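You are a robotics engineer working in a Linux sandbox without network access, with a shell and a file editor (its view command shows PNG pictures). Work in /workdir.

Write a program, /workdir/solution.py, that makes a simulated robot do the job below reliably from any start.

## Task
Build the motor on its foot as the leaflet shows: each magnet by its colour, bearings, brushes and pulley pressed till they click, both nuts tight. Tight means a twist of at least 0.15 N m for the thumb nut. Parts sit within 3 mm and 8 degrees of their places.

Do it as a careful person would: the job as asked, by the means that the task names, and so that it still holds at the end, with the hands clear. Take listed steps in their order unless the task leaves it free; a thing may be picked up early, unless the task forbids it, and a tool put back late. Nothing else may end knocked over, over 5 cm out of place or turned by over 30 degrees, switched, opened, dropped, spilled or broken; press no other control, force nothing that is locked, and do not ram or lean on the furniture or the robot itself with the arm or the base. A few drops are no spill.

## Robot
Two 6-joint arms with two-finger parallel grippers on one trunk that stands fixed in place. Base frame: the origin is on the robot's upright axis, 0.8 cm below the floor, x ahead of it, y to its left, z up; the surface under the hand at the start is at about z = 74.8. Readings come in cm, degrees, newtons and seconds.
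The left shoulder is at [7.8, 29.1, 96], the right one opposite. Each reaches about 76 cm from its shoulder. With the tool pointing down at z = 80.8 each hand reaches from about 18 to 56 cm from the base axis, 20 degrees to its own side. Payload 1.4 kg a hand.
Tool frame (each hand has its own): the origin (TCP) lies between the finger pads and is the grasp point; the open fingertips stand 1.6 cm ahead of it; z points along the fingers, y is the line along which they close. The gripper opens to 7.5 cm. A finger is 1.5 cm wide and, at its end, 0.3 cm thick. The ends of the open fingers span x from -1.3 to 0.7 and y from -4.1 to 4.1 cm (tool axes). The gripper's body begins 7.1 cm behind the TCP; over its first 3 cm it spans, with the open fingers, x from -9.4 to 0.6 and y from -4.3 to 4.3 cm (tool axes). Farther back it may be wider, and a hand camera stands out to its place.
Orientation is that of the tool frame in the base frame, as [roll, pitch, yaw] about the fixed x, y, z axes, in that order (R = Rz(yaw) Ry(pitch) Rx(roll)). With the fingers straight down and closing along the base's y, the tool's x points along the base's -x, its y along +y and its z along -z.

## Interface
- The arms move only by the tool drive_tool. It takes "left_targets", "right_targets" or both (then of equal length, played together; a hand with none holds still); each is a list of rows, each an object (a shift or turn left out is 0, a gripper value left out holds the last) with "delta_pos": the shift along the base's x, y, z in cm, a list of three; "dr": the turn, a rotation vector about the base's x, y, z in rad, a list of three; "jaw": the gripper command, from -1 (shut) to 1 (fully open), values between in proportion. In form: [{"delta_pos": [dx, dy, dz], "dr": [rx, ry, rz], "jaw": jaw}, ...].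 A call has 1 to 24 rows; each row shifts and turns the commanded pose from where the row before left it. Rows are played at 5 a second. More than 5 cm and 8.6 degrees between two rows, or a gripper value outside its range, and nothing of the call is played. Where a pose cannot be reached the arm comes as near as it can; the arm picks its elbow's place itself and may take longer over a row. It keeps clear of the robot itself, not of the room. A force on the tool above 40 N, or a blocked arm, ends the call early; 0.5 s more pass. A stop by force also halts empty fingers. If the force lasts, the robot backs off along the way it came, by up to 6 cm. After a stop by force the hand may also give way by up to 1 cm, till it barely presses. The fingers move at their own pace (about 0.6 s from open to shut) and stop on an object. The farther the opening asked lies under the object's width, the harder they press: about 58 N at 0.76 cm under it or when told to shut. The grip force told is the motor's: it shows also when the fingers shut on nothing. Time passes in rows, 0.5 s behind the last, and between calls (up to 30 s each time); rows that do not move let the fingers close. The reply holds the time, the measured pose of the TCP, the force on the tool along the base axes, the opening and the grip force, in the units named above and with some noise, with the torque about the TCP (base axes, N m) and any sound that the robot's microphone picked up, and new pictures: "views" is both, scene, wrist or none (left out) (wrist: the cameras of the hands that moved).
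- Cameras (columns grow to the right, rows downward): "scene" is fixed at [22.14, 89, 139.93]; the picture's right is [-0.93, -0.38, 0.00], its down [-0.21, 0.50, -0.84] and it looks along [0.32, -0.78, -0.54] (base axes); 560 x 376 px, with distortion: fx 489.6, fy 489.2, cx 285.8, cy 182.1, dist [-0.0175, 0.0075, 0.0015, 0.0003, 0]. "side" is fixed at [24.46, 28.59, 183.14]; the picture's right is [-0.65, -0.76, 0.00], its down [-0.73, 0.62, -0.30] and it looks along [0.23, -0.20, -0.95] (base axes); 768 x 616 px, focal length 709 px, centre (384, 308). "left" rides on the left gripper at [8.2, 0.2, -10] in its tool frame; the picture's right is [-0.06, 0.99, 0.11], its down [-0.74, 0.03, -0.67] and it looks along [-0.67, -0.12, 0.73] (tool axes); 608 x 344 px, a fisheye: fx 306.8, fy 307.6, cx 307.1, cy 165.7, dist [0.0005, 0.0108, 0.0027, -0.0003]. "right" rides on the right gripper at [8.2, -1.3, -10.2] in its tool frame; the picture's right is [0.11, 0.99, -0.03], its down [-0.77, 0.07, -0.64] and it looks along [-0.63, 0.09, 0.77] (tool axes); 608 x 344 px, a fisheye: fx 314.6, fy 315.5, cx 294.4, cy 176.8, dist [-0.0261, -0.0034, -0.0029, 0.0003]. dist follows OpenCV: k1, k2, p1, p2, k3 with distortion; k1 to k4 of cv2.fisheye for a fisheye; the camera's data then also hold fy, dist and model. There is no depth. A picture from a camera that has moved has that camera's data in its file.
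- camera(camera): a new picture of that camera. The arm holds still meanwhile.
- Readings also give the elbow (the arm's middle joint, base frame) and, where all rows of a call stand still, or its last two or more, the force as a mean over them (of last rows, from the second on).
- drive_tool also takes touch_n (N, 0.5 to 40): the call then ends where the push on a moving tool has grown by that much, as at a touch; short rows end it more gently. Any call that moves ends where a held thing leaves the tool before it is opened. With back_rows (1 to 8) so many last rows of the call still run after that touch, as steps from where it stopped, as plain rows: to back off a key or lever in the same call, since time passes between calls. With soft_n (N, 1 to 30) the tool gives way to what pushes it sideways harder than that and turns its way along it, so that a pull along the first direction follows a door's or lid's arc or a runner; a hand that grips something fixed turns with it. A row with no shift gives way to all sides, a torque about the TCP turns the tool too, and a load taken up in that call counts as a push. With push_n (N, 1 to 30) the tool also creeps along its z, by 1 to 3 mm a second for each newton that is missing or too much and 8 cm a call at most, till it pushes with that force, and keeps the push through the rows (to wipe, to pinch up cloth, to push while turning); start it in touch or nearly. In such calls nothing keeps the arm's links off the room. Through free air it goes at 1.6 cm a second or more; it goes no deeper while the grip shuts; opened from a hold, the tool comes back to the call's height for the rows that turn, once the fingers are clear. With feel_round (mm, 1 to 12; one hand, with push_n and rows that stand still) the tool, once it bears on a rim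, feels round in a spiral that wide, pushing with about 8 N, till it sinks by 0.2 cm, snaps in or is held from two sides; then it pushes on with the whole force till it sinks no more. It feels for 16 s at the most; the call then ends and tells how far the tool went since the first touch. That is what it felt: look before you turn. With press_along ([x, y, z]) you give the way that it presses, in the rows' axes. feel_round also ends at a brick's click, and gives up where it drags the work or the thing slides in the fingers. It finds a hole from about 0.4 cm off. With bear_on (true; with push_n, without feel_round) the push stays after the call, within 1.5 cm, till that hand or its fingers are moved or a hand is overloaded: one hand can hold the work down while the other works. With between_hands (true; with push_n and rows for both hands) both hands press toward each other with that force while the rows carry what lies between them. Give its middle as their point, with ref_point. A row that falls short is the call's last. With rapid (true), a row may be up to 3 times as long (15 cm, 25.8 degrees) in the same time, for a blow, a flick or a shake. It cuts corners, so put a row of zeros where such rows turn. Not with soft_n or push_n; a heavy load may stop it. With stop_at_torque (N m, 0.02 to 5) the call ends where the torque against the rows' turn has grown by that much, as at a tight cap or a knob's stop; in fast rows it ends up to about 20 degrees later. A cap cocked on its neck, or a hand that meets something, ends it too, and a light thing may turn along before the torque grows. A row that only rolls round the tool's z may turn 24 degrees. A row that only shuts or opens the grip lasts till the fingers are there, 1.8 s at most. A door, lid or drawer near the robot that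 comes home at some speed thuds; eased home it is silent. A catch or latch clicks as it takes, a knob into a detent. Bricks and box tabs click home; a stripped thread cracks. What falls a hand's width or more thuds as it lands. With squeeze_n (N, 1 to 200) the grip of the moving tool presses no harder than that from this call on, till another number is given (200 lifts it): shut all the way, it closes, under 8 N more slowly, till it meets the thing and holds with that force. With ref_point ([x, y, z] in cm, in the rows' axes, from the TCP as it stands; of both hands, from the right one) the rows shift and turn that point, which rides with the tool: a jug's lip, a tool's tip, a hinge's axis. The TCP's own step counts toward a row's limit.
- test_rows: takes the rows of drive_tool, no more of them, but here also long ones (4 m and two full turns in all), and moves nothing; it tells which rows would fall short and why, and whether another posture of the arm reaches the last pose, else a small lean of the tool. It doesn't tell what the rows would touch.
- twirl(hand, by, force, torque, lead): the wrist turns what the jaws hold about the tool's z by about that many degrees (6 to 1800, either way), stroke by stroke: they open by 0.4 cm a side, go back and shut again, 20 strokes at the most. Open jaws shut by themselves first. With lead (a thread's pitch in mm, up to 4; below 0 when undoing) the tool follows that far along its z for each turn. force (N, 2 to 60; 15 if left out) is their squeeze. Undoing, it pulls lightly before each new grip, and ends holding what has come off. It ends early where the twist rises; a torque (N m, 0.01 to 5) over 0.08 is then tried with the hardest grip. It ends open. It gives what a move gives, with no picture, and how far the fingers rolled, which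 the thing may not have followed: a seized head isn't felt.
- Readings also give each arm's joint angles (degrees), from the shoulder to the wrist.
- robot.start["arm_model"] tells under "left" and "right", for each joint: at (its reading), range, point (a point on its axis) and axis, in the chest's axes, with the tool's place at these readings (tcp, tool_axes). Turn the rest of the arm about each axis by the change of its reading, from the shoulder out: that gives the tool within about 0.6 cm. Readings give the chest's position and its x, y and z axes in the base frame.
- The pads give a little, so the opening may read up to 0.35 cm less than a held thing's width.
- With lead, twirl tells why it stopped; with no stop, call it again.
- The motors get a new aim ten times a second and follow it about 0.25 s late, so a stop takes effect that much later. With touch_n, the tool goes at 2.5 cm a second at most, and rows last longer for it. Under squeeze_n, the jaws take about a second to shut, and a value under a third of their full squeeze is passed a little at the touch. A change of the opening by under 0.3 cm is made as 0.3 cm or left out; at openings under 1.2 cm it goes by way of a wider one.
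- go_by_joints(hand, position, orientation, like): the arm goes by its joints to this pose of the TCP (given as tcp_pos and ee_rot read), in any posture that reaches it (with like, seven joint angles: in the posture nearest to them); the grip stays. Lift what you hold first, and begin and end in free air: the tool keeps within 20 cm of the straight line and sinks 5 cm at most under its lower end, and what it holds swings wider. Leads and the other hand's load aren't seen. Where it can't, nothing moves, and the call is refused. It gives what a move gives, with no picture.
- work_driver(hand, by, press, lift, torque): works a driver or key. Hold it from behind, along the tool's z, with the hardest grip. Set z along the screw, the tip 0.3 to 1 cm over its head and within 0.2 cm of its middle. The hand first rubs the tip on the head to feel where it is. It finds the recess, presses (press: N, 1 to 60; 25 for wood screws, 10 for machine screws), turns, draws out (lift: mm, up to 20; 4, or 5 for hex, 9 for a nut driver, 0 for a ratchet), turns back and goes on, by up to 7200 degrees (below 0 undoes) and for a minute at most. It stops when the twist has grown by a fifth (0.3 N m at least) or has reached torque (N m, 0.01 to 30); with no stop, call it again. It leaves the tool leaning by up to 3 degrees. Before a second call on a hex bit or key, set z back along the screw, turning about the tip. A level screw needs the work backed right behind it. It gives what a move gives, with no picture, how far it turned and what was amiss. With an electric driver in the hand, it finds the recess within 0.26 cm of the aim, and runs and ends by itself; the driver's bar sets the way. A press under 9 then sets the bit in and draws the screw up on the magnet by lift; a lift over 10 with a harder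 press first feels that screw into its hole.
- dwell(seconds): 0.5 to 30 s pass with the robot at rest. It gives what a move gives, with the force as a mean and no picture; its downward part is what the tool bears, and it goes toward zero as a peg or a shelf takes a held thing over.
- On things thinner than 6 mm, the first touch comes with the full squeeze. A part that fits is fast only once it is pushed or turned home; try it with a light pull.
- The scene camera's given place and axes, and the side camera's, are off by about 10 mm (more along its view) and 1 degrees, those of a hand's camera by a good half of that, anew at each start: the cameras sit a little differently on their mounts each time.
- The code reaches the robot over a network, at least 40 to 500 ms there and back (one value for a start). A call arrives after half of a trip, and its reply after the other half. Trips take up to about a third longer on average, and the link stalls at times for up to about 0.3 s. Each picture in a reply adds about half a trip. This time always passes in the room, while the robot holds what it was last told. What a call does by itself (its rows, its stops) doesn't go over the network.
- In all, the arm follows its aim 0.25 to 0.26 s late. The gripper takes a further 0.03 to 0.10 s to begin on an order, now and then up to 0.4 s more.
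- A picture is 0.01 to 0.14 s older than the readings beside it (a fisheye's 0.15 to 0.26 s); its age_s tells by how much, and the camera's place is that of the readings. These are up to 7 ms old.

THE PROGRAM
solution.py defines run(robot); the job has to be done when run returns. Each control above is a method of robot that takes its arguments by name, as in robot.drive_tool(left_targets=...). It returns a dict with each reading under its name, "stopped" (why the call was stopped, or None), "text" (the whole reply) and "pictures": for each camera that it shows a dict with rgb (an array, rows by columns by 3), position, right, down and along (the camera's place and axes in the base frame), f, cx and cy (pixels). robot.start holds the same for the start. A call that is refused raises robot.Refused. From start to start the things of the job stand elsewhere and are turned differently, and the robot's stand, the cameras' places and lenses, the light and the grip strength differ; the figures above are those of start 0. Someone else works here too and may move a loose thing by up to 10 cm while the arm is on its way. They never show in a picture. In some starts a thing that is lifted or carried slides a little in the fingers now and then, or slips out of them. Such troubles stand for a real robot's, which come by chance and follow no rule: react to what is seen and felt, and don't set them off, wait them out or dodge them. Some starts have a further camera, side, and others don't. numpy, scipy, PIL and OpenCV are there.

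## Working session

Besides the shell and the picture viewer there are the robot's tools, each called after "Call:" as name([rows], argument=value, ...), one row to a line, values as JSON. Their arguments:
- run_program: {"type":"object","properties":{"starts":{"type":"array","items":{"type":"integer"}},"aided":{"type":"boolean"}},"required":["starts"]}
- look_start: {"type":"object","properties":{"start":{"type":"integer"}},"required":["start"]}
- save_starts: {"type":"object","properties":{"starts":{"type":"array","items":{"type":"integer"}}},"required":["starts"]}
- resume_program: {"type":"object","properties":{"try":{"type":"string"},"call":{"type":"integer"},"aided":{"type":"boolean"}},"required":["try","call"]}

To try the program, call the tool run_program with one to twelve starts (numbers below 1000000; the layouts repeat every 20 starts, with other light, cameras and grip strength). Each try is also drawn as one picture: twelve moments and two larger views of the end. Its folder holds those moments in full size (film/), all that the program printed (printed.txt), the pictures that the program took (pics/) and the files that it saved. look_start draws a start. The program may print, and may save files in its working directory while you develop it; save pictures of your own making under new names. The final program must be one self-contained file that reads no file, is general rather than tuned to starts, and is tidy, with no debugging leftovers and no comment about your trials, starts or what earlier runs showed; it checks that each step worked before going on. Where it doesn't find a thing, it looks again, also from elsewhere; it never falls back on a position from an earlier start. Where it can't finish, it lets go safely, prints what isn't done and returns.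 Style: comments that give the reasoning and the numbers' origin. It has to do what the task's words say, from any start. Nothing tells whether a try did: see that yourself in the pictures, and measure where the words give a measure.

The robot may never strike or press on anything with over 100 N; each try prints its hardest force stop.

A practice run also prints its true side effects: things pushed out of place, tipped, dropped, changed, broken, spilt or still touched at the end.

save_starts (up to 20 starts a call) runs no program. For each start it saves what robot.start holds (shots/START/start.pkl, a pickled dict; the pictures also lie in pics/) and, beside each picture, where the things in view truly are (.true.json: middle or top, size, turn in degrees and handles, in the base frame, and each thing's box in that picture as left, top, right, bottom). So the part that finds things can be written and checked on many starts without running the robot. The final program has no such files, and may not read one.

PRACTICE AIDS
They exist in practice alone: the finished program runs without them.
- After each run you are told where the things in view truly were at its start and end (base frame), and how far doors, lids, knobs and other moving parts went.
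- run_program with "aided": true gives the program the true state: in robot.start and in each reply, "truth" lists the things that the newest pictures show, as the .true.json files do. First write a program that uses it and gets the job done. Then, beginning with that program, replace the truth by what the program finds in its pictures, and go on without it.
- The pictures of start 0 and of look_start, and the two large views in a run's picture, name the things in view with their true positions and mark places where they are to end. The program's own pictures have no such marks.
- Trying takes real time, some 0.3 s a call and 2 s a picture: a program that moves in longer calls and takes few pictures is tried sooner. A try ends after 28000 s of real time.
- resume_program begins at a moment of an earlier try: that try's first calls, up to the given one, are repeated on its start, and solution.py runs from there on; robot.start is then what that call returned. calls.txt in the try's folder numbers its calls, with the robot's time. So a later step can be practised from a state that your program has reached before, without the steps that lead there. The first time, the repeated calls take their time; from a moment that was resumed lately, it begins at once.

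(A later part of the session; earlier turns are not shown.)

```bash
cd /workdir && cat src/e_table.py src/f_fit.py
```

```text
# ---------------------------------------------------------------- the table's grain as a map

GRID = 8                               # map cells per cm: a hand camera's resolution from 38 cm
MAP_LOW, MAP_SIZE = np.array([16.0, -72.0]), (76 * GRID, 160 * GRID)
BLOCK = 24                             # cells per patch: 3 cm hold several streaks of the grain
# What the calibrated arm model leaves open: degrees per joint, then rad and cm at the camera.
JOINT_DOUBT = np.array([0.14, 0.1, 0.1, 0.16, 0.16, 0.2])
POSE_DOUBT = np.array([0.001] * 3 + [0.03] * 3)


class View:
    """One picture of a hand camera with the arm's state; T is the best estimate of the camera's pose."""

    def __init__(self, arm, picture):
        self.arm, self.lens, self.rgb = arm, arm.lens, np.ascontiguousarray(picture["rgb"])
        self.q = arm.kin.refine(arm.q, stated_pose(picture) @ inverse(arm.stated_mount))
        self.slack, self.width = arm.slack.copy(), arm.width
        self.T = self.predicted()
        self.other_hand = (arm.other.tool(), arm.other.width)
        self.floats = None

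    @property
    def free(self):
        return hand_mask(self.arm, self.width)

    def image(self):
        if self.floats is None:
            self.floats = self.rgb.astype(np.float32)
        return self.floats

    def hands(self):
        return (self.T @ inverse(self.arm.mount), self.width), self.other_hand

    def angles(self):
        return self.q + self.arm.bend(self.q) - self.slack

    def predicted(self):
        return self.arm.kin.forward(self.angles()) @ self.arm.mount

    def jacobian(self):
        return self.arm.kin.jacobian(self.angles(), self.T[:3, 3]) * math.radians(1)

    def doubt(self):
        J = self.jacobian() * JOINT_DOUBT
        return J @ J.T + np.diag(POSE_DOUBT ** 2)

    def project(self, points):
        return self.lens.project((points - self.T[:3, 3]) @ self.T[:3, :3])

    def shows(self, uv):
        return sample(self.free, uv) > 0.99

    def logs(self):
        return np.log(blur(self.rgb.astype(np.float32), 0.9) + 8)


def tints(logs):
    """Two colour measures free of brightness: the first is even all over the table, the second shows its grain."""
    return logs @ np.array([[-0.4, 1.0], [1.0, -0.7], [-0.6, -0.3]], np.float32)


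class Grain:
    """The grain on a piece of the map, with weights that say where it is known."""

    def __init__(self, texture, weight, soft=0.0):
        self.texture = blur(texture, soft) if soft else texture
        self.weight = weight
        self.inner = cv2.erode((weight > 0).astype(np.float32), disc(2))
        self.dx, self.dy = cv2.Sobel(self.texture, -1, 1, 0) / 8, cv2.Sobel(self.texture, -1, 0, 1) / 8

    def flow(self, other):
        """Patch centres, how far the other's grain lies from this one's there (cells), and root weights."""
        rows, columns = (n // BLOCK for n in self.texture.shape)
        both = self.inner * other.inner

        def mean(x):
            return cv2.resize((x * both)[:rows * BLOCK, :columns * BLOCK], (columns, rows), interpolation=cv2.INTER_AREA)

        full = mean(1) > 0.5
        if not full.any():
            return np.zeros((0, 2)), np.zeros((0, 2)), np.zeros((0, 2, 2))
        change = self.texture - other.texture
        # Products of the two pictures' gradients: their noise is independent and drops out.
        mixed = mean(self.dx * other.dy + self.dy * other.dx) / 2
        H = np.stack([mean(self.dx * other.dx), mixed, mixed, mean(self.dy * other.dy)], -1)[full].reshape(-1, 2, 2).astype(float)
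        pull = np.stack([mean((self.dx + other.dx) * change), mean((self.dy + other.dy) * change)], -1)[full] / 2
        values, vectors = np.linalg.eigh(H)
        noise = mean(change * change)[full] + 1e-7
        good = (values[:, 0] > 1e-9) & (mean(self.texture * other.texture)[full] > 0.6 * noise)
        # About 20 independent samples lie in a patch.
        weight = np.sqrt(20 * values[good] / noise[good, None])[..., None] * vectors[good].transpose(0, 2, 1) * GRID
        return (np.argwhere(full)[good][:, ::-1] + 0.5) * BLOCK, np.linalg.solve(H[good], pull[good][..., None])[..., 0], weight


class Table:
    """The table top's height and grain. Matching pictures on it finds where the cameras truly were."""

    def __init__(self, height):
        self.z = height
        self.tint = {}
        self.sum, self.weight = np.zeros(MAP_SIZE[::-1], np.float32), np.zeros(MAP_SIZE[::-1], np.float32)

    def points(self, cells):
        xy = cells / GRID + MAP_LOW
        return np.concatenate([xy, np.full(xy.shape[:-1] + (1,), self.z)], -1)

    def learn_colour(self, views):
        for side in {view.arm.side for view in views}:
            seen = []
            for view in views:
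                if view.arm.side == side:
                    uv, sharp = self.lookup(view)
                    uv = uv[::8, 14 * GRID:46 * GRID:8][sharp[::8, 14 * GRID:46 * GRID:8] > 0]
                    seen.append(sample(tints(view.logs()), uv[view.shows(uv)]))
            self.tint[side] = np.median(np.concatenate(seen), 0)

    def lookup(self, view, window=None):
        """For each map cell its pixel in the view, and a weight that falls with the pixel's size on the table."""
        (x0, y0), (x1, y1) = window or ((0, 0), MAP_SIZE)
        coarse = np.stack(np.meshgrid(np.arange(x0, x1, 4), np.arange(y0, y1, 4)), -1) + 1.5
        points = self.points(coarse)
        stretch = ((points - view.T[:3, 3]) ** 2).sum(-1) / max(view.T[2, 3] - self.z, 0.1)
        fine = cv2.resize(np.dstack([view.project(points), stretch]).astype(np.float32), (x1 - x0, y1 - y0))
        return np.ascontiguousarray(fine[..., :2]), (fine[..., 2] < 110) / (1 + (fine[..., 2] / 45) ** 4)

    def grain(self, view, window=None):
        logs = view.logs()
        tint = tints(logs)
        edge = np.sqrt((cv2.Sobel(logs, -1, 1, 0) ** 2 + cv2.Sobel(logs, -1, 0, 1) ** 2).sum(-1)) / 8
        bare = (np.abs(tint[..., 0] - self.tint[view.arm.side][0]) < 0.08) & (edge < 0.06)
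        bare = cv2.morphologyEx(bare.astype(np.uint8), cv2.MORPH_CLOSE, disc(1)) * view.free
        bare = cv2.erode(bare, disc(2))
        uv, sharp = self.lookup(view, window)
        known = ((cv2.remap(bare, uv, None, cv2.INTER_LINEAR) > 0.99) & (sharp > 0)).astype(np.float32)
        flat = cv2.remap(np.ascontiguousarray(tint[..., 1]), uv, None, cv2.INTER_LINEAR) * known
        # A band pass: without the sensor's grain, and without the slow changes of the light.
        texture = blur(flat, 1) / (blur(known, 1) + 1e-5) - blur(flat, 6) / (blur(known, 6) + 1e-5)
        return texture * known, (known * sharp).astype(np.float32)

    def rays(self, view, cells):
        return unit(apply(inverse(view.T), self.points(cells)))

    def hits(self, T, rays):
        """Where a camera's rays meet the table, and how that changes as the camera turns and shifts."""
        d = rays @ T[:3, :3].T
        reach = d * ((self.z - T[2, 3]) / d[:, 2:])
        slide = np.concatenate([np.tile(np.eye(2), (len(d), 1, 1)), (-d[:, :2] / d[:, 2:])[..., None]], -1)
        return T[:2, 3] + reach[:, :2], np.concatenate([np.cross(reach[:, None], slide), slide], -1)

    def coarse_matches(self, views):
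        """Features of the grain, for pictures that may still be 10 cm out of register."""
        sift, found, matches = cv2.SIFT_create(contrastThreshold=0.02, edgeThreshold=30), [], []
        for view in views:
            texture, weight = self.grain(view)
            image = np.clip(128 + 2000 * texture, 0, 255).astype(np.uint8)
            keys = list({k.pt: k for k in sift.detect(image, cv2.erode((weight > 0).astype(np.uint8), disc(4)))}.values())
            for key in keys:
                key.angle = 0
            keys, codes = sift.compute(image, keys)
            found.append((np.array([k.pt for k in keys]), codes))
        for i, j in itertools.combinations(range(len(views)), 2):
            if min(len(found[i][0]), len(found[j][0])) < 10:
                continue
            pairs = [a for a, b in cv2.BFMatcher().knnMatch(found[i][1], found[j][1], 2) if a.distance < 0.8 * b.distance]
            a, b = found[i][0][[p.queryIdx for p in pairs]], found[j][0][[p.trainIdx for p in pairs]]
            near = np.linalg.norm(a - b, axis=1) < 15 * GRID
            if near.sum() < 8:
                continue
            warp, agree = cv2.estimateAffine2D(a[near], b[near], ransacReprojThreshold=5)
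            if warp is not None and agree.sum() >= 8 and np.abs(warp[:, :2] - np.eye(2)).max() < 0.5:
                keep = np.flatnonzero(near)[agree[:, 0] > 0]
                matches.append((i, j, self.rays(views[i], a[keep]), self.rays(views[j], b[keep]),
                                np.tile(np.eye(2) / 0.15, (len(keep), 1, 1))))
        return matches

    def fine_matches(self, views):
        grains, matches = [Grain(*self.grain(view)) for view in views], []
        for i, j in itertools.combinations(range(len(views)), 2):
            cells, shift, weight = grains[i].flow(grains[j])
            if len(cells) >= 4:
                matches.append((i, j, self.rays(views[i], cells - shift / 2), self.rays(views[j], cells + shift / 2), weight))
        return matches

    def adjust(self, arms, views, matches, rounds):
        """Least squares over the cameras' poses, each arm's joint offsets and camera mount, and the table's height."""
        count = len(views)
        size = 6 * count + 15 * len(arms) + 1
        heights = [view.T[2, 3] - self.z for view in views]
        for left in range(rounds, 0, -1):
            H, g = np.zeros((size, size)), np.zeros(size)

            def add(index, J, r, information=None):
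                JT = J.T if information is None else J.T @ information
                H[np.ix_(index, index)] += JT @ J
                g[index] += JT @ r

            for i, j, a, b, weight in matches:
                (x, Ja), (y, Jb) = self.hits(views[i].T, a), self.hits(views[j].T, b)
                # Misses count relative to the cameras' height, or shrinking everything would lessen them.
                height = views[i].T[2, 3] + views[j].T[2, 3] - 2 * self.z
                weight = weight * (heights[i] + heights[j]) / height
                r, J = (weight @ (x - y)[..., None])[..., 0], weight @ np.concatenate([Ja, -Jb], -1)
                J[..., [5, 11]] -= r[..., None] / height
                J = np.concatenate([J, -J[..., [5]] - J[..., [11]]], -1)
                trust = 1 / np.hypot(1, np.linalg.norm(r, axis=1) / max(2, 1.6 ** (left - 2)))
                add(np.r_[6 * i:6 * i + 6, 6 * j:6 * j + 6, size - 1],
                    (J * trust[:, None, None]).reshape(-1, 13), (r * trust[:, None]).ravel())
            for i, view in enumerate(views):
                first = 6 * count + 15 * arms.index(view.arm)
                axes = np.kron(np.eye(2), view.arm.kin.forward(view.angles())[:3, :3])
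                add(np.r_[6 * i:6 * i + 6, first:first + 15], np.hstack([np.eye(6), -view.jacobian(), -axes, -np.eye(6)[:, 3:]]),
                    difference(view.T, view.predicted()), np.linalg.inv(view.doubt()))
            for k, arm in enumerate(arms):
                first = 6 * count + 15 * k
                add(np.r_[first:first + 6], np.eye(6), arm.offset, np.diag(np.array([0.4, 0.3, 0.3, 2.5, 2.5, 2.5]) ** -2))
                add(np.r_[first + 6:first + 12], np.eye(6), difference(arm.mount, arm.seen_mount), arm.mount_information)
                add(np.r_[first + 12:first + 15], np.eye(3), arm.kin.shift, np.diag(np.array([1.5, 0.6, 0.3]) ** -2))
                # In a working posture the fingertips lie only some millimetres from their reading.
                J = np.hstack([arm.kin.jacobian(WORKING)[3:] * math.radians(1), np.eye(3)])
                add(np.r_[first:first + 6, first + 12:first + 15], J, J @ np.r_[arm.offset, arm.kin.shift], np.eye(3) / 0.4 ** 2)
            H[-1, -1] += 0.1
            step = -np.linalg.solve(H, g)
            for i, view in enumerate(views):
                view.T = moved(view.T, step[6 * i:6 * i + 6])
            for k, arm in enumerate(arms):
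                first = 6 * count + 15 * k
                arm.offset = arm.offset + step[first:first + 6]
                arm.mount = moved(arm.mount, step[first + 6:first + 12])
                arm.kin.shift = arm.kin.shift + step[first + 12:first + 15]
            self.z += step[-1]

    def calibrate(self, arms, views):
        self.learn_colour(views)
        self.adjust(arms, views, self.coarse_matches(views), 10)
        for _ in range(2):
            self.adjust(arms, views, self.fine_matches(views), 3)
        for view in views:
            texture, weight = self.grain(view)
            self.sum += texture * weight
            self.weight += weight

    def register(self, view):
        """Corrects a new picture's camera pose by the map; the arm's model fills in what the grain leaves open."""
        middle = (view.T[:2, 3] + 16 * view.T[:2, 2] - MAP_LOW) * GRID
        low = np.clip((middle - 30 * GRID).astype(int), 0, np.array(MAP_SIZE) - 60 * GRID)
        window = (tuple(low), tuple(low + 60 * GRID))
        cut = np.s_[low[1]:low[1] + 60 * GRID, low[0]:low[0] + 60 * GRID]
        mapped = self.sum[cut] / (self.weight[cut] + 1e-6)
        # Far from the survey's postures the model is off by up to a centimetre, more than a streak of the grain is wide.
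        expected, information = view.predicted(), np.linalg.inv(4 * view.doubt())
        match = cv2.matchTemplate(np.pad(mapped, 3 * GRID), np.multiply(*self.grain(view, window)), cv2.TM_CCORR_NORMED)
        if match.max() > 0.17:                                      # by chance it reaches about 0.1
            view.T = shifted(view.T, np.r_[np.array(cv2.minMaxLoc(match)[3]) / GRID - 3, 0])
        for soft in (2.0, 0.8, 0.0):
            texture, known = self.grain(view, window)
            cells, shift, weight = Grain(texture, known, soft).flow(Grain(mapped, self.weight[cut], soft))
            rays, places = self.rays(view, cells + low - shift / 2), self.points(cells + low + shift / 2)[:, :2]
            for tolerance in (12, 5, 2, 2):
                x, J = self.hits(view.T, rays)
                r = (weight @ (x - places)[..., None])[..., 0]
                trust = 1 / np.hypot(1, np.linalg.norm(r, axis=1) / tolerance)
                J, r = (weight @ J * trust[:, None, None]).reshape(-1, 6), (r * trust[:, None]).ravel()
                H = J.T @ J + information
                view.T = moved(view.T, -np.linalg.solve(H, J.T @ r + information @ difference(view.T, expected)))
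        view.information, view.sure = H, len(cells) > 15
        view.patches = len(cells)  # dbg


# ---------------------------------------------------------------- fitting shapes to the edges in pictures

class Profiles:
    """How strong an edge a view shows at each half pixel across expected edges."""

    def __init__(self, view, points, directions, reach):
        self.view, self.points = view, points
        self.uv = view.project(points)
        ahead = unit(view.project(points + 0.02 * directions) - self.uv)
        self.normal = ahead[:, ::-1] * [1, -1]
        self.offsets = np.arange(-reach - 1.5, reach + 1.6, 0.5)
        across = self.uv[:, None] + self.normal[:, None] * self.offsets[:, None]
        lines = sample(view.image(), across + ahead[:, None] * np.array([-1.3, 0, 1.3])[:, None, None, None], cv2.INTER_CUBIC)
        self.slope = gaussian_filter1d(lines.mean(0), 1.3, axis=1, order=1, mode="nearest") * 2
        skew = gaussian_filter1d(lines[2] - lines[0], 1.3, axis=1, mode="nearest") / 2.6
        self.raw = np.sqrt(np.maximum((self.slope ** 2).sum(-1) - (skew ** 2).sum(-1), 0))
        # Half strength at a step of some 8 % a pixel, which is well above the sensor's grain.
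        level = 3 + 0.08 * lines[1].mean((1, 2))[:, None]
        crests = np.pad((self.raw[:, 1:-1] >= self.raw[:, :-2]) & (self.raw[:, 1:-1] > self.raw[:, 2:]), ((0, 0), (1, 1)))
        self.strength = crests * self.raw ** 2 / (self.raw ** 2 + level ** 2)

    def jacobian(self, pivot):
        """Pixels across each edge for a turn about pivot and for a shift."""
        shift = np.stack([((self.view.project(self.points + 0.01 * e) - self.uv) * self.normal).sum(1) * 100 for e in np.eye(3)], 1)
        return np.c_[np.cross(self.points - pivot, shift), shift]

    def peaks(self, expected, width):
        """The place and strength of the likeliest edge near the expected offsets."""
        raw, rows = self.raw, np.arange(len(self.raw))
        merit = self.strength * raw ** 0.3 * np.exp(-0.5 * ((self.offsets - expected[:, None]) / width) ** 2)
        k = merit[:, 1:-1].argmax(1) + 1
        a, b, c = raw[rows, k - 1], raw[rows, k], raw[rows, k + 1]
        return self.offsets[k] + np.clip(0.25 * (c - a) / (2 * b - a - c + 1e-6), -0.25, 0.25), self.strength[rows, k]


def align(profiles, pivot, basis, offset, search, zoom=0.0):
    """The twist basis @ x that lays expected edges on seen ones; x + offset is a priori normal with unit spread.

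    Returns x, its covariance, the share of the edges that is then found, and how large things look against their models.
    """
    Js = [p.jacobian(pivot) @ basis for p in profiles]
    size = basis.shape[1]
    x = np.zeros(size)
    if search:
        rng = np.random.default_rng(0)
        # Trials are spread where the pictures can tell them apart, and draw together round the best ones.
        pixels = math.sqrt(np.mean(np.vstack(Js) ** 2) * size)
        trials = np.vstack([x, rng.normal(0, 1.1, (900, size)) - offset])
        for spread in (0.3, 0.1, 0.0):
            merit = -0.004 * ((trials + offset) ** 2).sum(1)
            for p, J in zip(profiles, Js):
                soft = math.hypot(pixels * spread, 1.2)
                table = np.minimum(2.5 * soft * gaussian_filter1d(p.strength[::2], soft, axis=1, mode="constant"), 1)
                table[:, [0, -1]] = 0
                k = np.clip((J[::2] @ trials.T - p.offsets[0]) * 2 + 0.5, 0, table.shape[1] - 1).astype(int)
                merit += np.take_along_axis(table, k, 1).sum(0) * 2 / sum(map(len, Js))
            best = trials[np.argsort(-merit)[:10]]
            trials = np.vstack([best, np.repeat(best, 50, 0) + rng.normal(0, spread + 1e-9, (500, size))])
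        x = best[0]
    # A thing's size in a picture tells its distance only roughly, so each view may scale it a little.
    count = len(profiles)
    Js = [np.c_[J, np.outer(p.jacobian(pivot)[:, 3:] @ (pivot - p.view.T[:3, 3]) * zoom, own)] for p, J, own in zip(profiles, Js, np.eye(count))]
    x, offset = np.pad(x, (0, count)), np.pad(offset, (0, count))
    for width in (2.0, 1.4, 1.0, 0.8, 0.8):
        H, g, found = np.eye(len(x)), x + offset, []
        for p, J in zip(profiles, Js):
            place, strength = p.peaks(J @ x, width)
            miss = J @ x - place
            found.append(strength / (1 + (miss / width) ** 2) ** 2)
            # Half a pixel of error per edge point; neighbours share much of theirs.
            weight = found[-1] / 0.5 ** 2 * min(1, 150 / len(J))
            H, g = H + J.T @ (J * weight[:, None]), g + J.T @ (miss * weight)
        x = x - np.linalg.solve(H, g)
    return x[:size], np.linalg.inv(H)[:size, :size], np.concatenate(found).mean(), 1 - zoom * np.average(x[size:], weights=[f.sum() + 1 for f in found])


def unhidden(view, points, others, margin=0.14):
    """Which points the view shows, with the other bodies in the way and the hands as they stood, wider by a margin."""
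    eye = view.T[:3, 3]
    seen = sample(view.lens.lit, view.project(points), cv2.INTER_NEAREST) > 0
    for tool, width in view.hands():
        a, b = (apply(inverse(tool), p) for p in (points, eye))
        for piece in HAND:
            seen &= ~piece.blocks(a, b, width, margin)
    rays = unit(eye - points)
    for other in others:
        seen &= other.entries(points, rays, 0.025).min(0) > np.linalg.norm(eye - points, axis=-1)
    return seen


def spread(turn, shift):
    """A basis of twists from the spreads of the turn (degrees) and of the shift (cm) along the base's axes."""
    sigma = np.r_[np.radians(turn) * np.ones(3), np.array(shift) * np.ones(3)]
    return np.diag(sigma)[:, sigma > 0]


def on_table(turn, shift):
    return spread((0, 0, turn), (shift, shift, 0))


class Fit:
    """Moves bodies, as one rigid group, onto their edges in the views."""

    def __init__(self, bodies, views, basis, others=(), rounds=3, search=True, pivot=None, zoom=0.02):
        self.pivot, self.x = bodies[0].middle() if pivot is None else pivot, np.zeros(basis.shape[1])
        self.support, self.count, self.doubt = 0.0, 0, basis @ basis.T
        self.change, self.size = np.eye(4), 1.0
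        starts = [body.T for body in bodies]
        for turn in range(rounds):
            wide, profiles = search and turn < (rounds + 1) // 3, []
            for view in views:
                eye, edges = view.T[:3, 3], []
                for body in bodies:
                    points, directions = body.edges(eye)
                    seen = unhidden(view, points, [b for b in (*bodies, *others) if b is not body])
                    seen &= np.abs((unit(points - eye) * directions).sum(1)) < 0.97
                    edges.append(np.c_[points, directions][seen])
                edges = np.vstack(edges)
                if len(edges) >= 6:
                    sway = np.abs(basis[3:]).max() + np.abs(basis[:3]).max() * bodies[0].shape.radius
                    reach = min(3 + 2.2 * sway * view.lens.focal[0] / np.linalg.norm(eye - self.pivot), 60) if wide else 4
                    profiles.append(Profiles(view, edges[:, :3], edges[:, 3:], round(reach)))
            if not profiles:
                self.support, self.count = 0.0, 0
                break
            step, doubt, self.support, self.size = align(profiles, self.pivot + (basis @ self.x)[3:], basis, self.x, wide, zoom)
            self.x, self.doubt = self.x + step, basis @ doubt @ basis.T
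            self.count = sum(len(p.uv) for p in profiles)
            self.change = moved(pose(None, self.pivot), basis @ self.x) @ pose(None, -self.pivot)
            for body, T in zip(bodies, starts):
                body.T = self.change @ T
        self.twist = basis @ self.x


def widening_fit(bodies, views, bases, others, enough, **options):
    """Fits with ever wider spreads till enough of the edges are found; a wider fit has to be clearly the better one."""
    best = None
    for basis in bases:
        fit = Fit([body.at(body.T) for body in bodies], views, basis, others, rounds=6 if best else 4, **options)
        if not best or fit.support > 1.2 * best.support + 0.02:
            best = fit
        if best.support > enough:
            break
    for body in bodies:
        body.T = best.change @ body.T
    return best


def finger_edges(width, eye):
    points, directions = [], []
    for side, (k, count) in itertools.product((1, -1), enumerate((14, 4, 3, 14, 20, 6))):
        # The pad's edges are outlines only when the camera looks at the pad's face.
        if k >= 2 or width / 2 - side * eye[1] > 1.0 and width > 1.5:
            a, b = (FINGER_OUTLINES[side][k:k + 2] + [0, width / 2, 0]) * [1, side, 1]
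            margin = 0.3 if count < 5 else 0.1
            points.append(a + (b - a) * np.linspace(margin, 1 - margin, count)[:, None])
            directions.append(np.tile(unit(b - a), (count, 1)))
    return np.vstack(points), np.vstack(directions)


def find_mount(arm, views):
    """Where the camera truly sits on the hand: the fingers, open and shut, are its calibration target."""
    basis, x, eye = spread(0.45, (0.45, 0.45, 0.65)), np.zeros(6), arm.stated_mount[:3, 3]
    for reach in (50, 50, 4, 4, 4):
        profiles = []
        for view in views:
            view.T = moved(arm.stated_mount, basis @ x)
            profiles.append(Profiles(view, *finger_edges(view.width if view.width > 0.05 else SHUT, eye), reach))
        step, doubt, support, _ = align(profiles, eye, -basis, x, reach > 4)
        x = x + step
    if support < 0.4:
        x, doubt = 0 * x, np.eye(6)
    arm.mount = arm.seen_mount = moved(arm.stated_mount, basis @ x)
    arm.mount_information = np.linalg.inv(basis @ doubt @ basis.T + np.diag(POSE_DOUBT ** 2))
    for view in views:
        view.T = view.predicted()
    return support
```

```bash
cd /workdir && cat src/i_find.py
```

```text
# ---------------------------------------------------------------- finding the parts

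# Mean and spread of each material's log brightness, red over green and green over blue, all against the table's.
COLOURS = {
    "dark": ((-0.6, 0.12, -0.21), (0.4, 0.07, 0.08)), "steel": ((-0.35, 0.1, -0.13), (0.42, 0.09, 0.08)),
    "light": ((0.25, 0.11, -0.22), (0.28, 0.06, 0.06)), "cream": ((0.22, 0.14, -0.11), (0.28, 0.05, 0.06)),
    "red": ((-0.65, 1.1, -0.13), (0.35, 0.27, 0.18)), "blue": ((-0.25, -0.36, -0.75), (0.32, 0.16, 0.18)),
    "brass": ((-0.15, 0.3, 0.48), (0.38, 0.08, 0.18)), "yellow": ((0.2, 0.3, 0.9), (0.36, 0.1, 0.25)),
    "copper": ((-0.4, 0.75, 0.4), (0.4, 0.18, 0.28)), "orange": ((0.0, 0.44, 0.02), (0.3, 0.13, 0.1)),
    "wood": ((0.0, 0.34, 0.18), (0.4, 0.06, 0.09))}
CHANNEL = {name: k for k, name in enumerate(COLOURS)}
# The colour that gives a part away, and how many there are.
KIT = {"foot": ("dark", 1), "block": ("wood", 1), "can": ("steel", 1), "armature": ("copper", 1), "shield": ("light", 1),
       "fan": ("cream", 1), "red magnet": ("red", 1), "blue magnet": ("blue", 1), "pulley": ("dark", 1),
       "bearing": ("orange", 2), "nut": ("brass", 2), "brush": ("yellow", 2), "spacer": ("brass", 1)}

SURE, LIKELY = 0.47, 0.36              # ratings of a match, from 0 to 1; by chance things reach some 0.3


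def likeness(misses):
    """Near 1 within two spreads, and a half at 2.8."""
    return 1 / (1 + ((misses ** 2).sum(-1) / 8) ** 3)


def faces(kind):
    """The ways in which a part may lie, each with the turns about the upright that look different."""
    up, over, side, back, edge = (about(axis, turn) for axis, turn in [([1, 0, 0], a) for a in (0, 180, 90, -90)] + [([0, 1, 0], 90)])
    full, half = range(0, 360, 15), range(0, 180, 15)
    return {"foot": [(up, half), (up, full[12:])], "block": [(up, half), (up, full[12:])],
            "shield": [(up, half), (over, half), (side @ about(UP, 31), full), (side @ about(UP, -31), full)],
            "magnet": [(side, half), (up, full), (back, half)], "brush": [(side, full), (edge, full), (up, half[::2]), (over, half[::2])],
            "armature": [(up, [0]), (about([1, 0, 0], 68), full), (about([1, 0, 0], 108), full)], "fan": [(up, [0, 15, 30]), (over, [0])],
            "nut": [(up, [0]), (over, [0]), (side, full[::2])]}.get(kind.split()[-1], [(up, [0]), (side, half)])


class Finder:
    """Looks for parts in registered views: colour suggests places, the outline picks the pose, the edges confirm it."""
    CELL = 4                           # map cells to a cell of the search

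    def __init__(self, room, views, known, near=None, effort=1):
        self.table, self.views, self.known, self.near, self.effort = room.table, views, [], near, effort
        self.rejected = []
        self.cells = self.table.points(np.stack(np.meshgrid(*(np.arange(0, n, self.CELL) for n in MAP_SIZE)), -1) + 1.5)
        # What is dropped may come to lie on the foot's plate or on the block.
        for body in (body for body in known if body.kind in ("foot", "block")):
            self.cells[body.covers(self.cells), 2] += body.shape.prisms[1].high * body.scale
        self.free = {view: self.unblocked(view) for view in views}
        self.maps = [self.materials(view) for view in views]
        self.votes = {height: [self.voters(view, height) for view in views] for height in (0.6, 1.8, 5.0)}
        # Parts lie in gaps of the bare table that are less than 16 cm wide.
        bare = np.pad((self.table.weight[::self.CELL, ::self.CELL] > 0).astype(np.uint8), 20)
        bare = cv2.morphologyEx(bare, cv2.MORPH_OPEN, disc(2))
        self.on_table = cv2.morphologyEx(bare, cv2.MORPH_CLOSE, disc(16))[20:-20, 20:-20] > 0
        if near is not None:
            self.on_table &= np.linalg.norm(self.cells - near, axis=-1) < 16
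        for body in known:
            self.explain(body)

    def unblocked(self, view):
        """1 where a view shows neither its own hand nor the other arm."""
        free, other, (tool, width) = view.free, view.arm.other, view.other_hand
        balls = arm_balls(other, other.kin.solve(tool)[0], width, loaded=False)
        for offset, uv, radius in zip(balls[:, :3] - view.T[:3, 3], view.project(balls[:, :3]), balls[:, 3]):
            if unit(offset) @ view.T[:3, 2] > 0.2:
                cv2.circle(free, tuple(map(int, uv)), int((1.25 * radius + 0.3) * view.lens.focal[0] / np.linalg.norm(offset)), 0, -1)
        return free

    def materials(self, view):
        """For each pixel, in 255ths, how like each material it is, and last how unlike the table."""
        logs = np.log(blur(view.rgb.astype(np.float32), 0.6) + 8)
        tint = tints(logs) - self.table.tint[view.arm.side]
        bare = (np.abs(tint[..., 0]) < 0.06) * (np.abs(tint[..., 1]) < 0.2) * self.free[view]
        light, share = (cv2.resize(blur(cv2.resize(a.astype(np.float32), None, fx=1 / 8, fy=1 / 8, interpolation=cv2.INTER_AREA), 6), a.shape[::-1])
                        for a in (bare * logs[..., 1], bare))
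        bright = logs[..., 1] - (light + 0.01 * light.sum() / (share.sum() + 1e-6)) / (share + 0.01)
        colour = np.dstack([bright, tint @ np.linalg.inv([[-0.4, 1], [0.6, 0.3]])]).astype(np.float32)
        # The table's grain is redder than its ground, and shadows make it darker.
        thing = 1 - likeness((np.dstack([bright, tint]) - [-0.06, 0, 0.06]) / [0.13, 0.028, 0.075])
        layers = [likeness((colour - np.float32(mean)) / np.float32(width)) * thing for mean, width in COLOURS.values()]
        for metal in ("steel", "brass", "copper"):
            layers[CHANNEL[metal]] = np.maximum(layers[CHANNEL[metal]], np.clip(5 * bright - 1.1, 0, 0.5))       # it may glare
        return (255 * np.array([*layers, thing]) * self.free[view]).astype(np.uint8)

    def pixels(self, view, points):
        uv = view.project(points).round().astype(np.int32)
        return np.clip(uv[..., 1], 0, view.lens.shape[0] - 1), np.clip(uv[..., 0], 0, view.lens.shape[1] - 1)

    def voters(self, view, height):
        pixels = self.pixels(view, self.cells + height * UP)
        return pixels, self.free[view][pixels] / (1 + (np.linalg.norm(self.cells - view.T[:3, 3], axis=-1) / 45) ** 6).astype(np.float32)

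    def explain(self, body):
        """Takes a body's own pixels out of the search."""
        self.known.append(body)
        own = [CHANNEL[prism.colour] for prism in body.shape.prisms]
        for view, maps in zip(self.views, self.maps):
            mask = np.zeros(view.lens.shape, np.uint8)
            if unit(body.middle() - view.T[:3, 3]) @ view.T[:3, 2] > 0.3:
                for prism in body.shape.prisms:
                    cv2.fillConvexPoly(mask, cv2.convexHull(view.project(body.world(prism.corners())).round().astype(np.int32)), 1)
                rows, columns = cv2.dilate(mask, disc(2)).nonzero()
                maps[:, rows, columns] = maps[:, rows, columns] * (1 - maps[own][:, rows, columns].max(0) / 255)
                maps[-1, rows, columns] = 0

    def share(self, channel, height):
        """For each cell, the share of the views that show a material at some height over it."""
        votes = self.votes[height]
        return sum(maps[channel][pixels] * weight for maps, (pixels, weight) in zip(self.maps, votes)) / (sum(w for _, w in votes) + 0.1) / 255

    def too_wide(self):
        """The cells of things that are wider than any part that may still be unknown: the leaflet, and the room round the table."""
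        things, radius = (self.share(-1, 0.6) > 0.6).astype(np.uint8), 16
        if len(self.known) > 12 and {"foot", "block"} <= {body.kind for body in self.known}:
            things, radius = cv2.morphologyEx(things, cv2.MORPH_CLOSE, disc(2)), 9
        return cv2.dilate(cv2.erode(things, disc(radius)), disc(round(1.4 * radius))) > 0

    def places(self, kind, channel, count):
        """Points on the table where most views show a patch of a material that has the part's size."""
        radius = np.sort(np.ptp(SHAPES[kind].box, axis=0))[1] / 2 * GRID / self.CELL
        merit, possible = np.zeros(self.cells.shape[:2], np.float32), self.on_table & ~self.too_wide()
        for height in (height for height in self.votes if height < SHAPES[kind].box[1, 2]):
            share = self.share(channel, height) ** 2 * possible
            merit = np.maximum(merit, blur(share, 0.5 * radius) - blur(share, 1.3 * radius + 1))
        found = []
        while len(found) < count and merit.max() > (0.2 / self.effort * found[0][0] if found else 0.005):
            found.append((merit.max(), self.cells.reshape(-1, 3)[merit.argmax()]))
            merit[np.linalg.norm(self.cells - found[-1][1], axis=-1) < radius * self.CELL / GRID + 1] = 0
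        return [place for _, place in found]

    def witnesses(self, body, count=3):
        """The views that show a place best."""
        points = body.corners()[::3] * 0.7 + 0.3 * body.middle()
        merits = [unhidden(view, points, self.known).mean() / ((view.T[:3, 3] - body.middle()) ** 2).sum() for view in self.views]
        return [k for k in np.argsort(merits)[:-count - 1:-1] if merits[k] > 0.25 * max(merits)]

    def overlap(self, body, which, shifts):
        """For each shift of the body, the share that its outline and colours have in common with what is seen there."""
        common, joint, size = np.zeros(len(shifts)), np.full(len(shifts), 5.0), 26
        for k in which:
            view, maps, eye = self.views[k], self.maps[k], self.views[k].T[:3, 3]
            axes = np.linalg.svd((body.middle() - eye)[None])[2][1:]
            steps = np.linspace(-1, 1, size) * (np.abs((body.corners() - body.middle()) @ axes.T).max() * 1.25 + 0.25)
            points = body.middle() + np.stack(np.meshgrid(steps, steps), -1).reshape(-1, 2) @ axes
            rays = unit(points - eye)
            depths = body.entries(eye, rays)
            inside = np.isfinite(depths.min(0))
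            points[inside] = eye + rays[inside] * depths.min(0)[inside, None]
            outside = cv2.distanceTransform((~inside).reshape(size, size).astype(np.uint8), cv2.DIST_L2, 3).ravel()
            seen = unhidden(view, points, self.known)
            channels = np.array([CHANNEL[prism.colour] for prism in body.shape.prisms])[depths.argmin(0)[inside & seen]]
            own, round_about = (self.pixels(view, points[chosen & seen] + shifts[:, None]) for chosen in (inside, (outside > 0) & (outside < 3.2)))
            within, beyond = (maps[(np.unique(channels)[:, None, None], *pixels)].max(0, initial=0) for pixels in (own, round_about))
            common += (0.8 * maps[(channels, *own)] + 0.2 * within).sum(1) / 255
            joint += len(channels) + (0.7 * beyond + 0.3 * maps[-1][round_about]).sum(1) / 255
        return common / joint

    def guesses(self, kind, scale, place):
        """For each face that the part may lie on, its likeliest pose near a place, with the overlap and the views."""
        reach = 0.35 * SHAPES[kind].radius + 0.5
        shifts = np.array(list(itertools.product(*[np.linspace(-reach, reach, 11)] * 2, [0])))
        for face, turns in faces(kind):
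            trials, which = [], None
            for turn in turns:
                body = Body(kind, pose(about(UP, turn) @ face), scale)
                body.T = shifted(grounded(body, place[2]), (place - body.middle()) * [1, 1, 0])
                which = which or self.witnesses(body)
                shares = self.overlap(body, which, shifts)
                trials.append((shares.max(), body.at(shifted(body.T, shifts[shares.argmax()])), which))
            _, body, _ = max(trials, key=lambda trial: trial[0])
            # The patch may have been one end of the part, so the best guess can move on.
            shares = self.overlap(body, which, 0.7 * shifts)
            yield shares.max(), body.at(shifted(body.T, 0.7 * shifts[shares.argmax()])), which

    def marks(self, foot):
        """Only its red and blue marks tell the foot's sides apart: this is below 0 if the views show them the other way round."""
        points, votes = foot.world([[x, y, 1.25] for y in (-3.54, 3.54) for x in (-1.3, 0, 1.3)]), 0.0
        for view, maps in zip(self.views, self.maps):
            red, blue = (maps[CHANNEL[colour]][self.pixels(view, points)].astype(float) for colour in ("red", "blue"))
            votes += (red - blue) * unhidden(view, points, self.known) @ np.repeat([1, -1], 3)
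        return votes

    def confirm(self, body, which, sizing=False, anyhow=False):
        """Fits a guess to the edges, and rates it by both outline and edges."""
        views = [self.views[k] for k in which]
        shift = 0.12 + 0.05 * body.shape.radius
        basis = spread(5, shift) if anyhow else on_table(0 if is_round(body) and upright(body) else 7, shift)
        for _ in range(3 * sizing):
            body.scale *= Fit([body], views, basis, self.known, zoom=0.04).size
        fit = Fit([body], views, basis, self.known, rounds=4, zoom=0.015)
        if body.kind == "foot" and self.marks(body) < 0:
            body.T = body.T @ pose(about(UP, 180))
        body.info = (self.overlap(body, which, np.zeros((1, 3)))[0], fit.support)
        # A true part shows a third of its edges or more. Its plain underside has few that could be missed, so it has to fit better.
        return math.sqrt(body.info[0] * fit.support) * min(3 * fit.support, 1) * (0.8 if body.T[2, 2] < -0.7 else 1)

    def perched(self, kind, scale):
        """Looks for a dropped part that hangs or leans on something in any pose. Returns a list of one body or none."""
        points = self.near + np.stack(np.meshgrid(*[np.arange(-10, 10, 0.5)] * 2, np.arange(0.5, 14, 0.5)), -1)
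        share = np.mean([maps[CHANNEL[KIT[kind][0]]][self.pixels(view, points)] for view, maps in zip(self.views, self.maps)], 0)
        radius, rng, found = SHAPES[kind].radius, np.random.default_rng(0), []
        merit = gaussian_filter(share ** 2 * (np.min([body.distance(points, 0.3) for body in self.known], 0) > 0.2), 0.7 * radius)
        shifts = np.array(list(itertools.product(np.linspace(-1, 1, 5), repeat=3))) * (0.25 * radius + 0.3)
        for _ in range(3):
            body = Body(kind, np.eye(4), scale)
            body.T = shifted(body.T, points.reshape(-1, 3)[merit.argmax()] - body.middle())
            merit[np.linalg.norm(points - body.middle(), axis=-1) < radius] = 0
            which, best = self.witnesses(body, 4), [(0.0, body)]
            # Turns are first drawn anyhow, and then ever closer round the best ones.
            for turn, count, reach in ((2.0, 100, 1.0), (0.25, 10, 0.6), (0.1, 6, 0.3)):
                for _, guess in best * count:
                    trial = guess.at(pose(rot(rng.normal(0, turn, 3)), guess.middle()) @ shifted(guess.T, -guess.middle()))
                    shares = self.overlap(trial, which, reach * shifts)
                    best.append((shares.max(), trial.at(shifted(trial.T, reach * shifts[shares.argmax()]))))
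                best = sorted(best, key=lambda pair: -pair[0])[:5]
            found += [(self.confirm(guess, which, anyhow=True), guess) for share, guess in best if share > 0.2]
        say("perched", kind, [("%.2f" % m, b.middle(), b.T[2, 2], self.fits_in(b), self.borne(b)) for m, b in sorted(found, key=lambda pair: -pair[0])[:1]], tr(kind))
        found.sort(key=lambda pair: -pair[0])
        return [body for merit, body in found if merit > 0.3 and self.fits_in(body) and self.borne(body)][:1]

    def borne(self, body):
        rims = body.edges(body.middle() - 30 * UP)[0]
        return min(rims[:, 2].min() - self.table.z, *(other.distance(rims).min() for other in self.known)) < 0.6

    def fits_in(self, body):
        inner = 0.8 * body.corners() + 0.2 * body.middle()
        return all(other.distance(inner).min() > (-0.45 if other.kind == "block" else -0.15)
                   and np.linalg.norm(other.middle() - body.middle()) > 1.2 for other in self.known)

    def search(self, kind, scale, count):
        """Likely parts of a kind, as pairs of rating and body. Without a scale, their size is measured too."""
        # In some light a part's colour is off; once most parts are known, whatever else isn't table is worth a try too.
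        more = 4 * self.effort * (len(self.known) > 12 and self.near is None)
        places, found = self.places(kind, CHANNEL[KIT[kind][0]], count + 4 + more), []
        for place in self.places(kind, -1, more) + [self.near] * (self.near is not None):
            if all(np.linalg.norm(place - other) > 1 for other in places):
                places.append(place)
        for block in (body for body in self.known if body.kind == "block" and body.T[2, 2] > 0 and kind == "brush"):
            hollows = block.world([[POCKET, 0, 0.6], *([x, 0, 0.8] for x in SLOTS)])
            places = [*hollows, *(place for place in places if np.linalg.norm((hollows - place)[:, :2], axis=1).min() > 1.5)]
        for place in places:
            guesses = list(self.guesses(kind, scale or 1.0, place))
            least = max(0.7 * max(share for share, _, _ in guesses), 0.2)
            rated = [(self.confirm(body, which, not scale), body) for share, body, which in guesses if share > least]
            found += sorted((pair for pair in rated if self.fits_in(pair[1])), key=lambda pair: pair[0])[-1:]
            if sum(merit > 0.55 for merit, _ in found) >= count:
                break
        return found

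    def collect(self, wanted, scale, ratings=(SURE, LIKELY)):
        """Finds what it can of a list of kinds. Where two kinds claim one place, the better match has it."""
        wanted, found = list(wanted), []
        for least in ratings:
            rated = [pair for kind in dict.fromkeys(wanted) for pair in self.search(kind, scale, wanted.count(kind))]
            for merit, body in sorted(rated, key=lambda pair: -pair[0]):
                if merit > least and body.kind in wanted and self.fits_in(body):
                    wanted.remove(body.kind)
                    found.append(body)
                    self.explain(body)
                    body.merit = merit
                elif self.fits_in(body):
                    self.rejected.append((merit, body))
        return found
```

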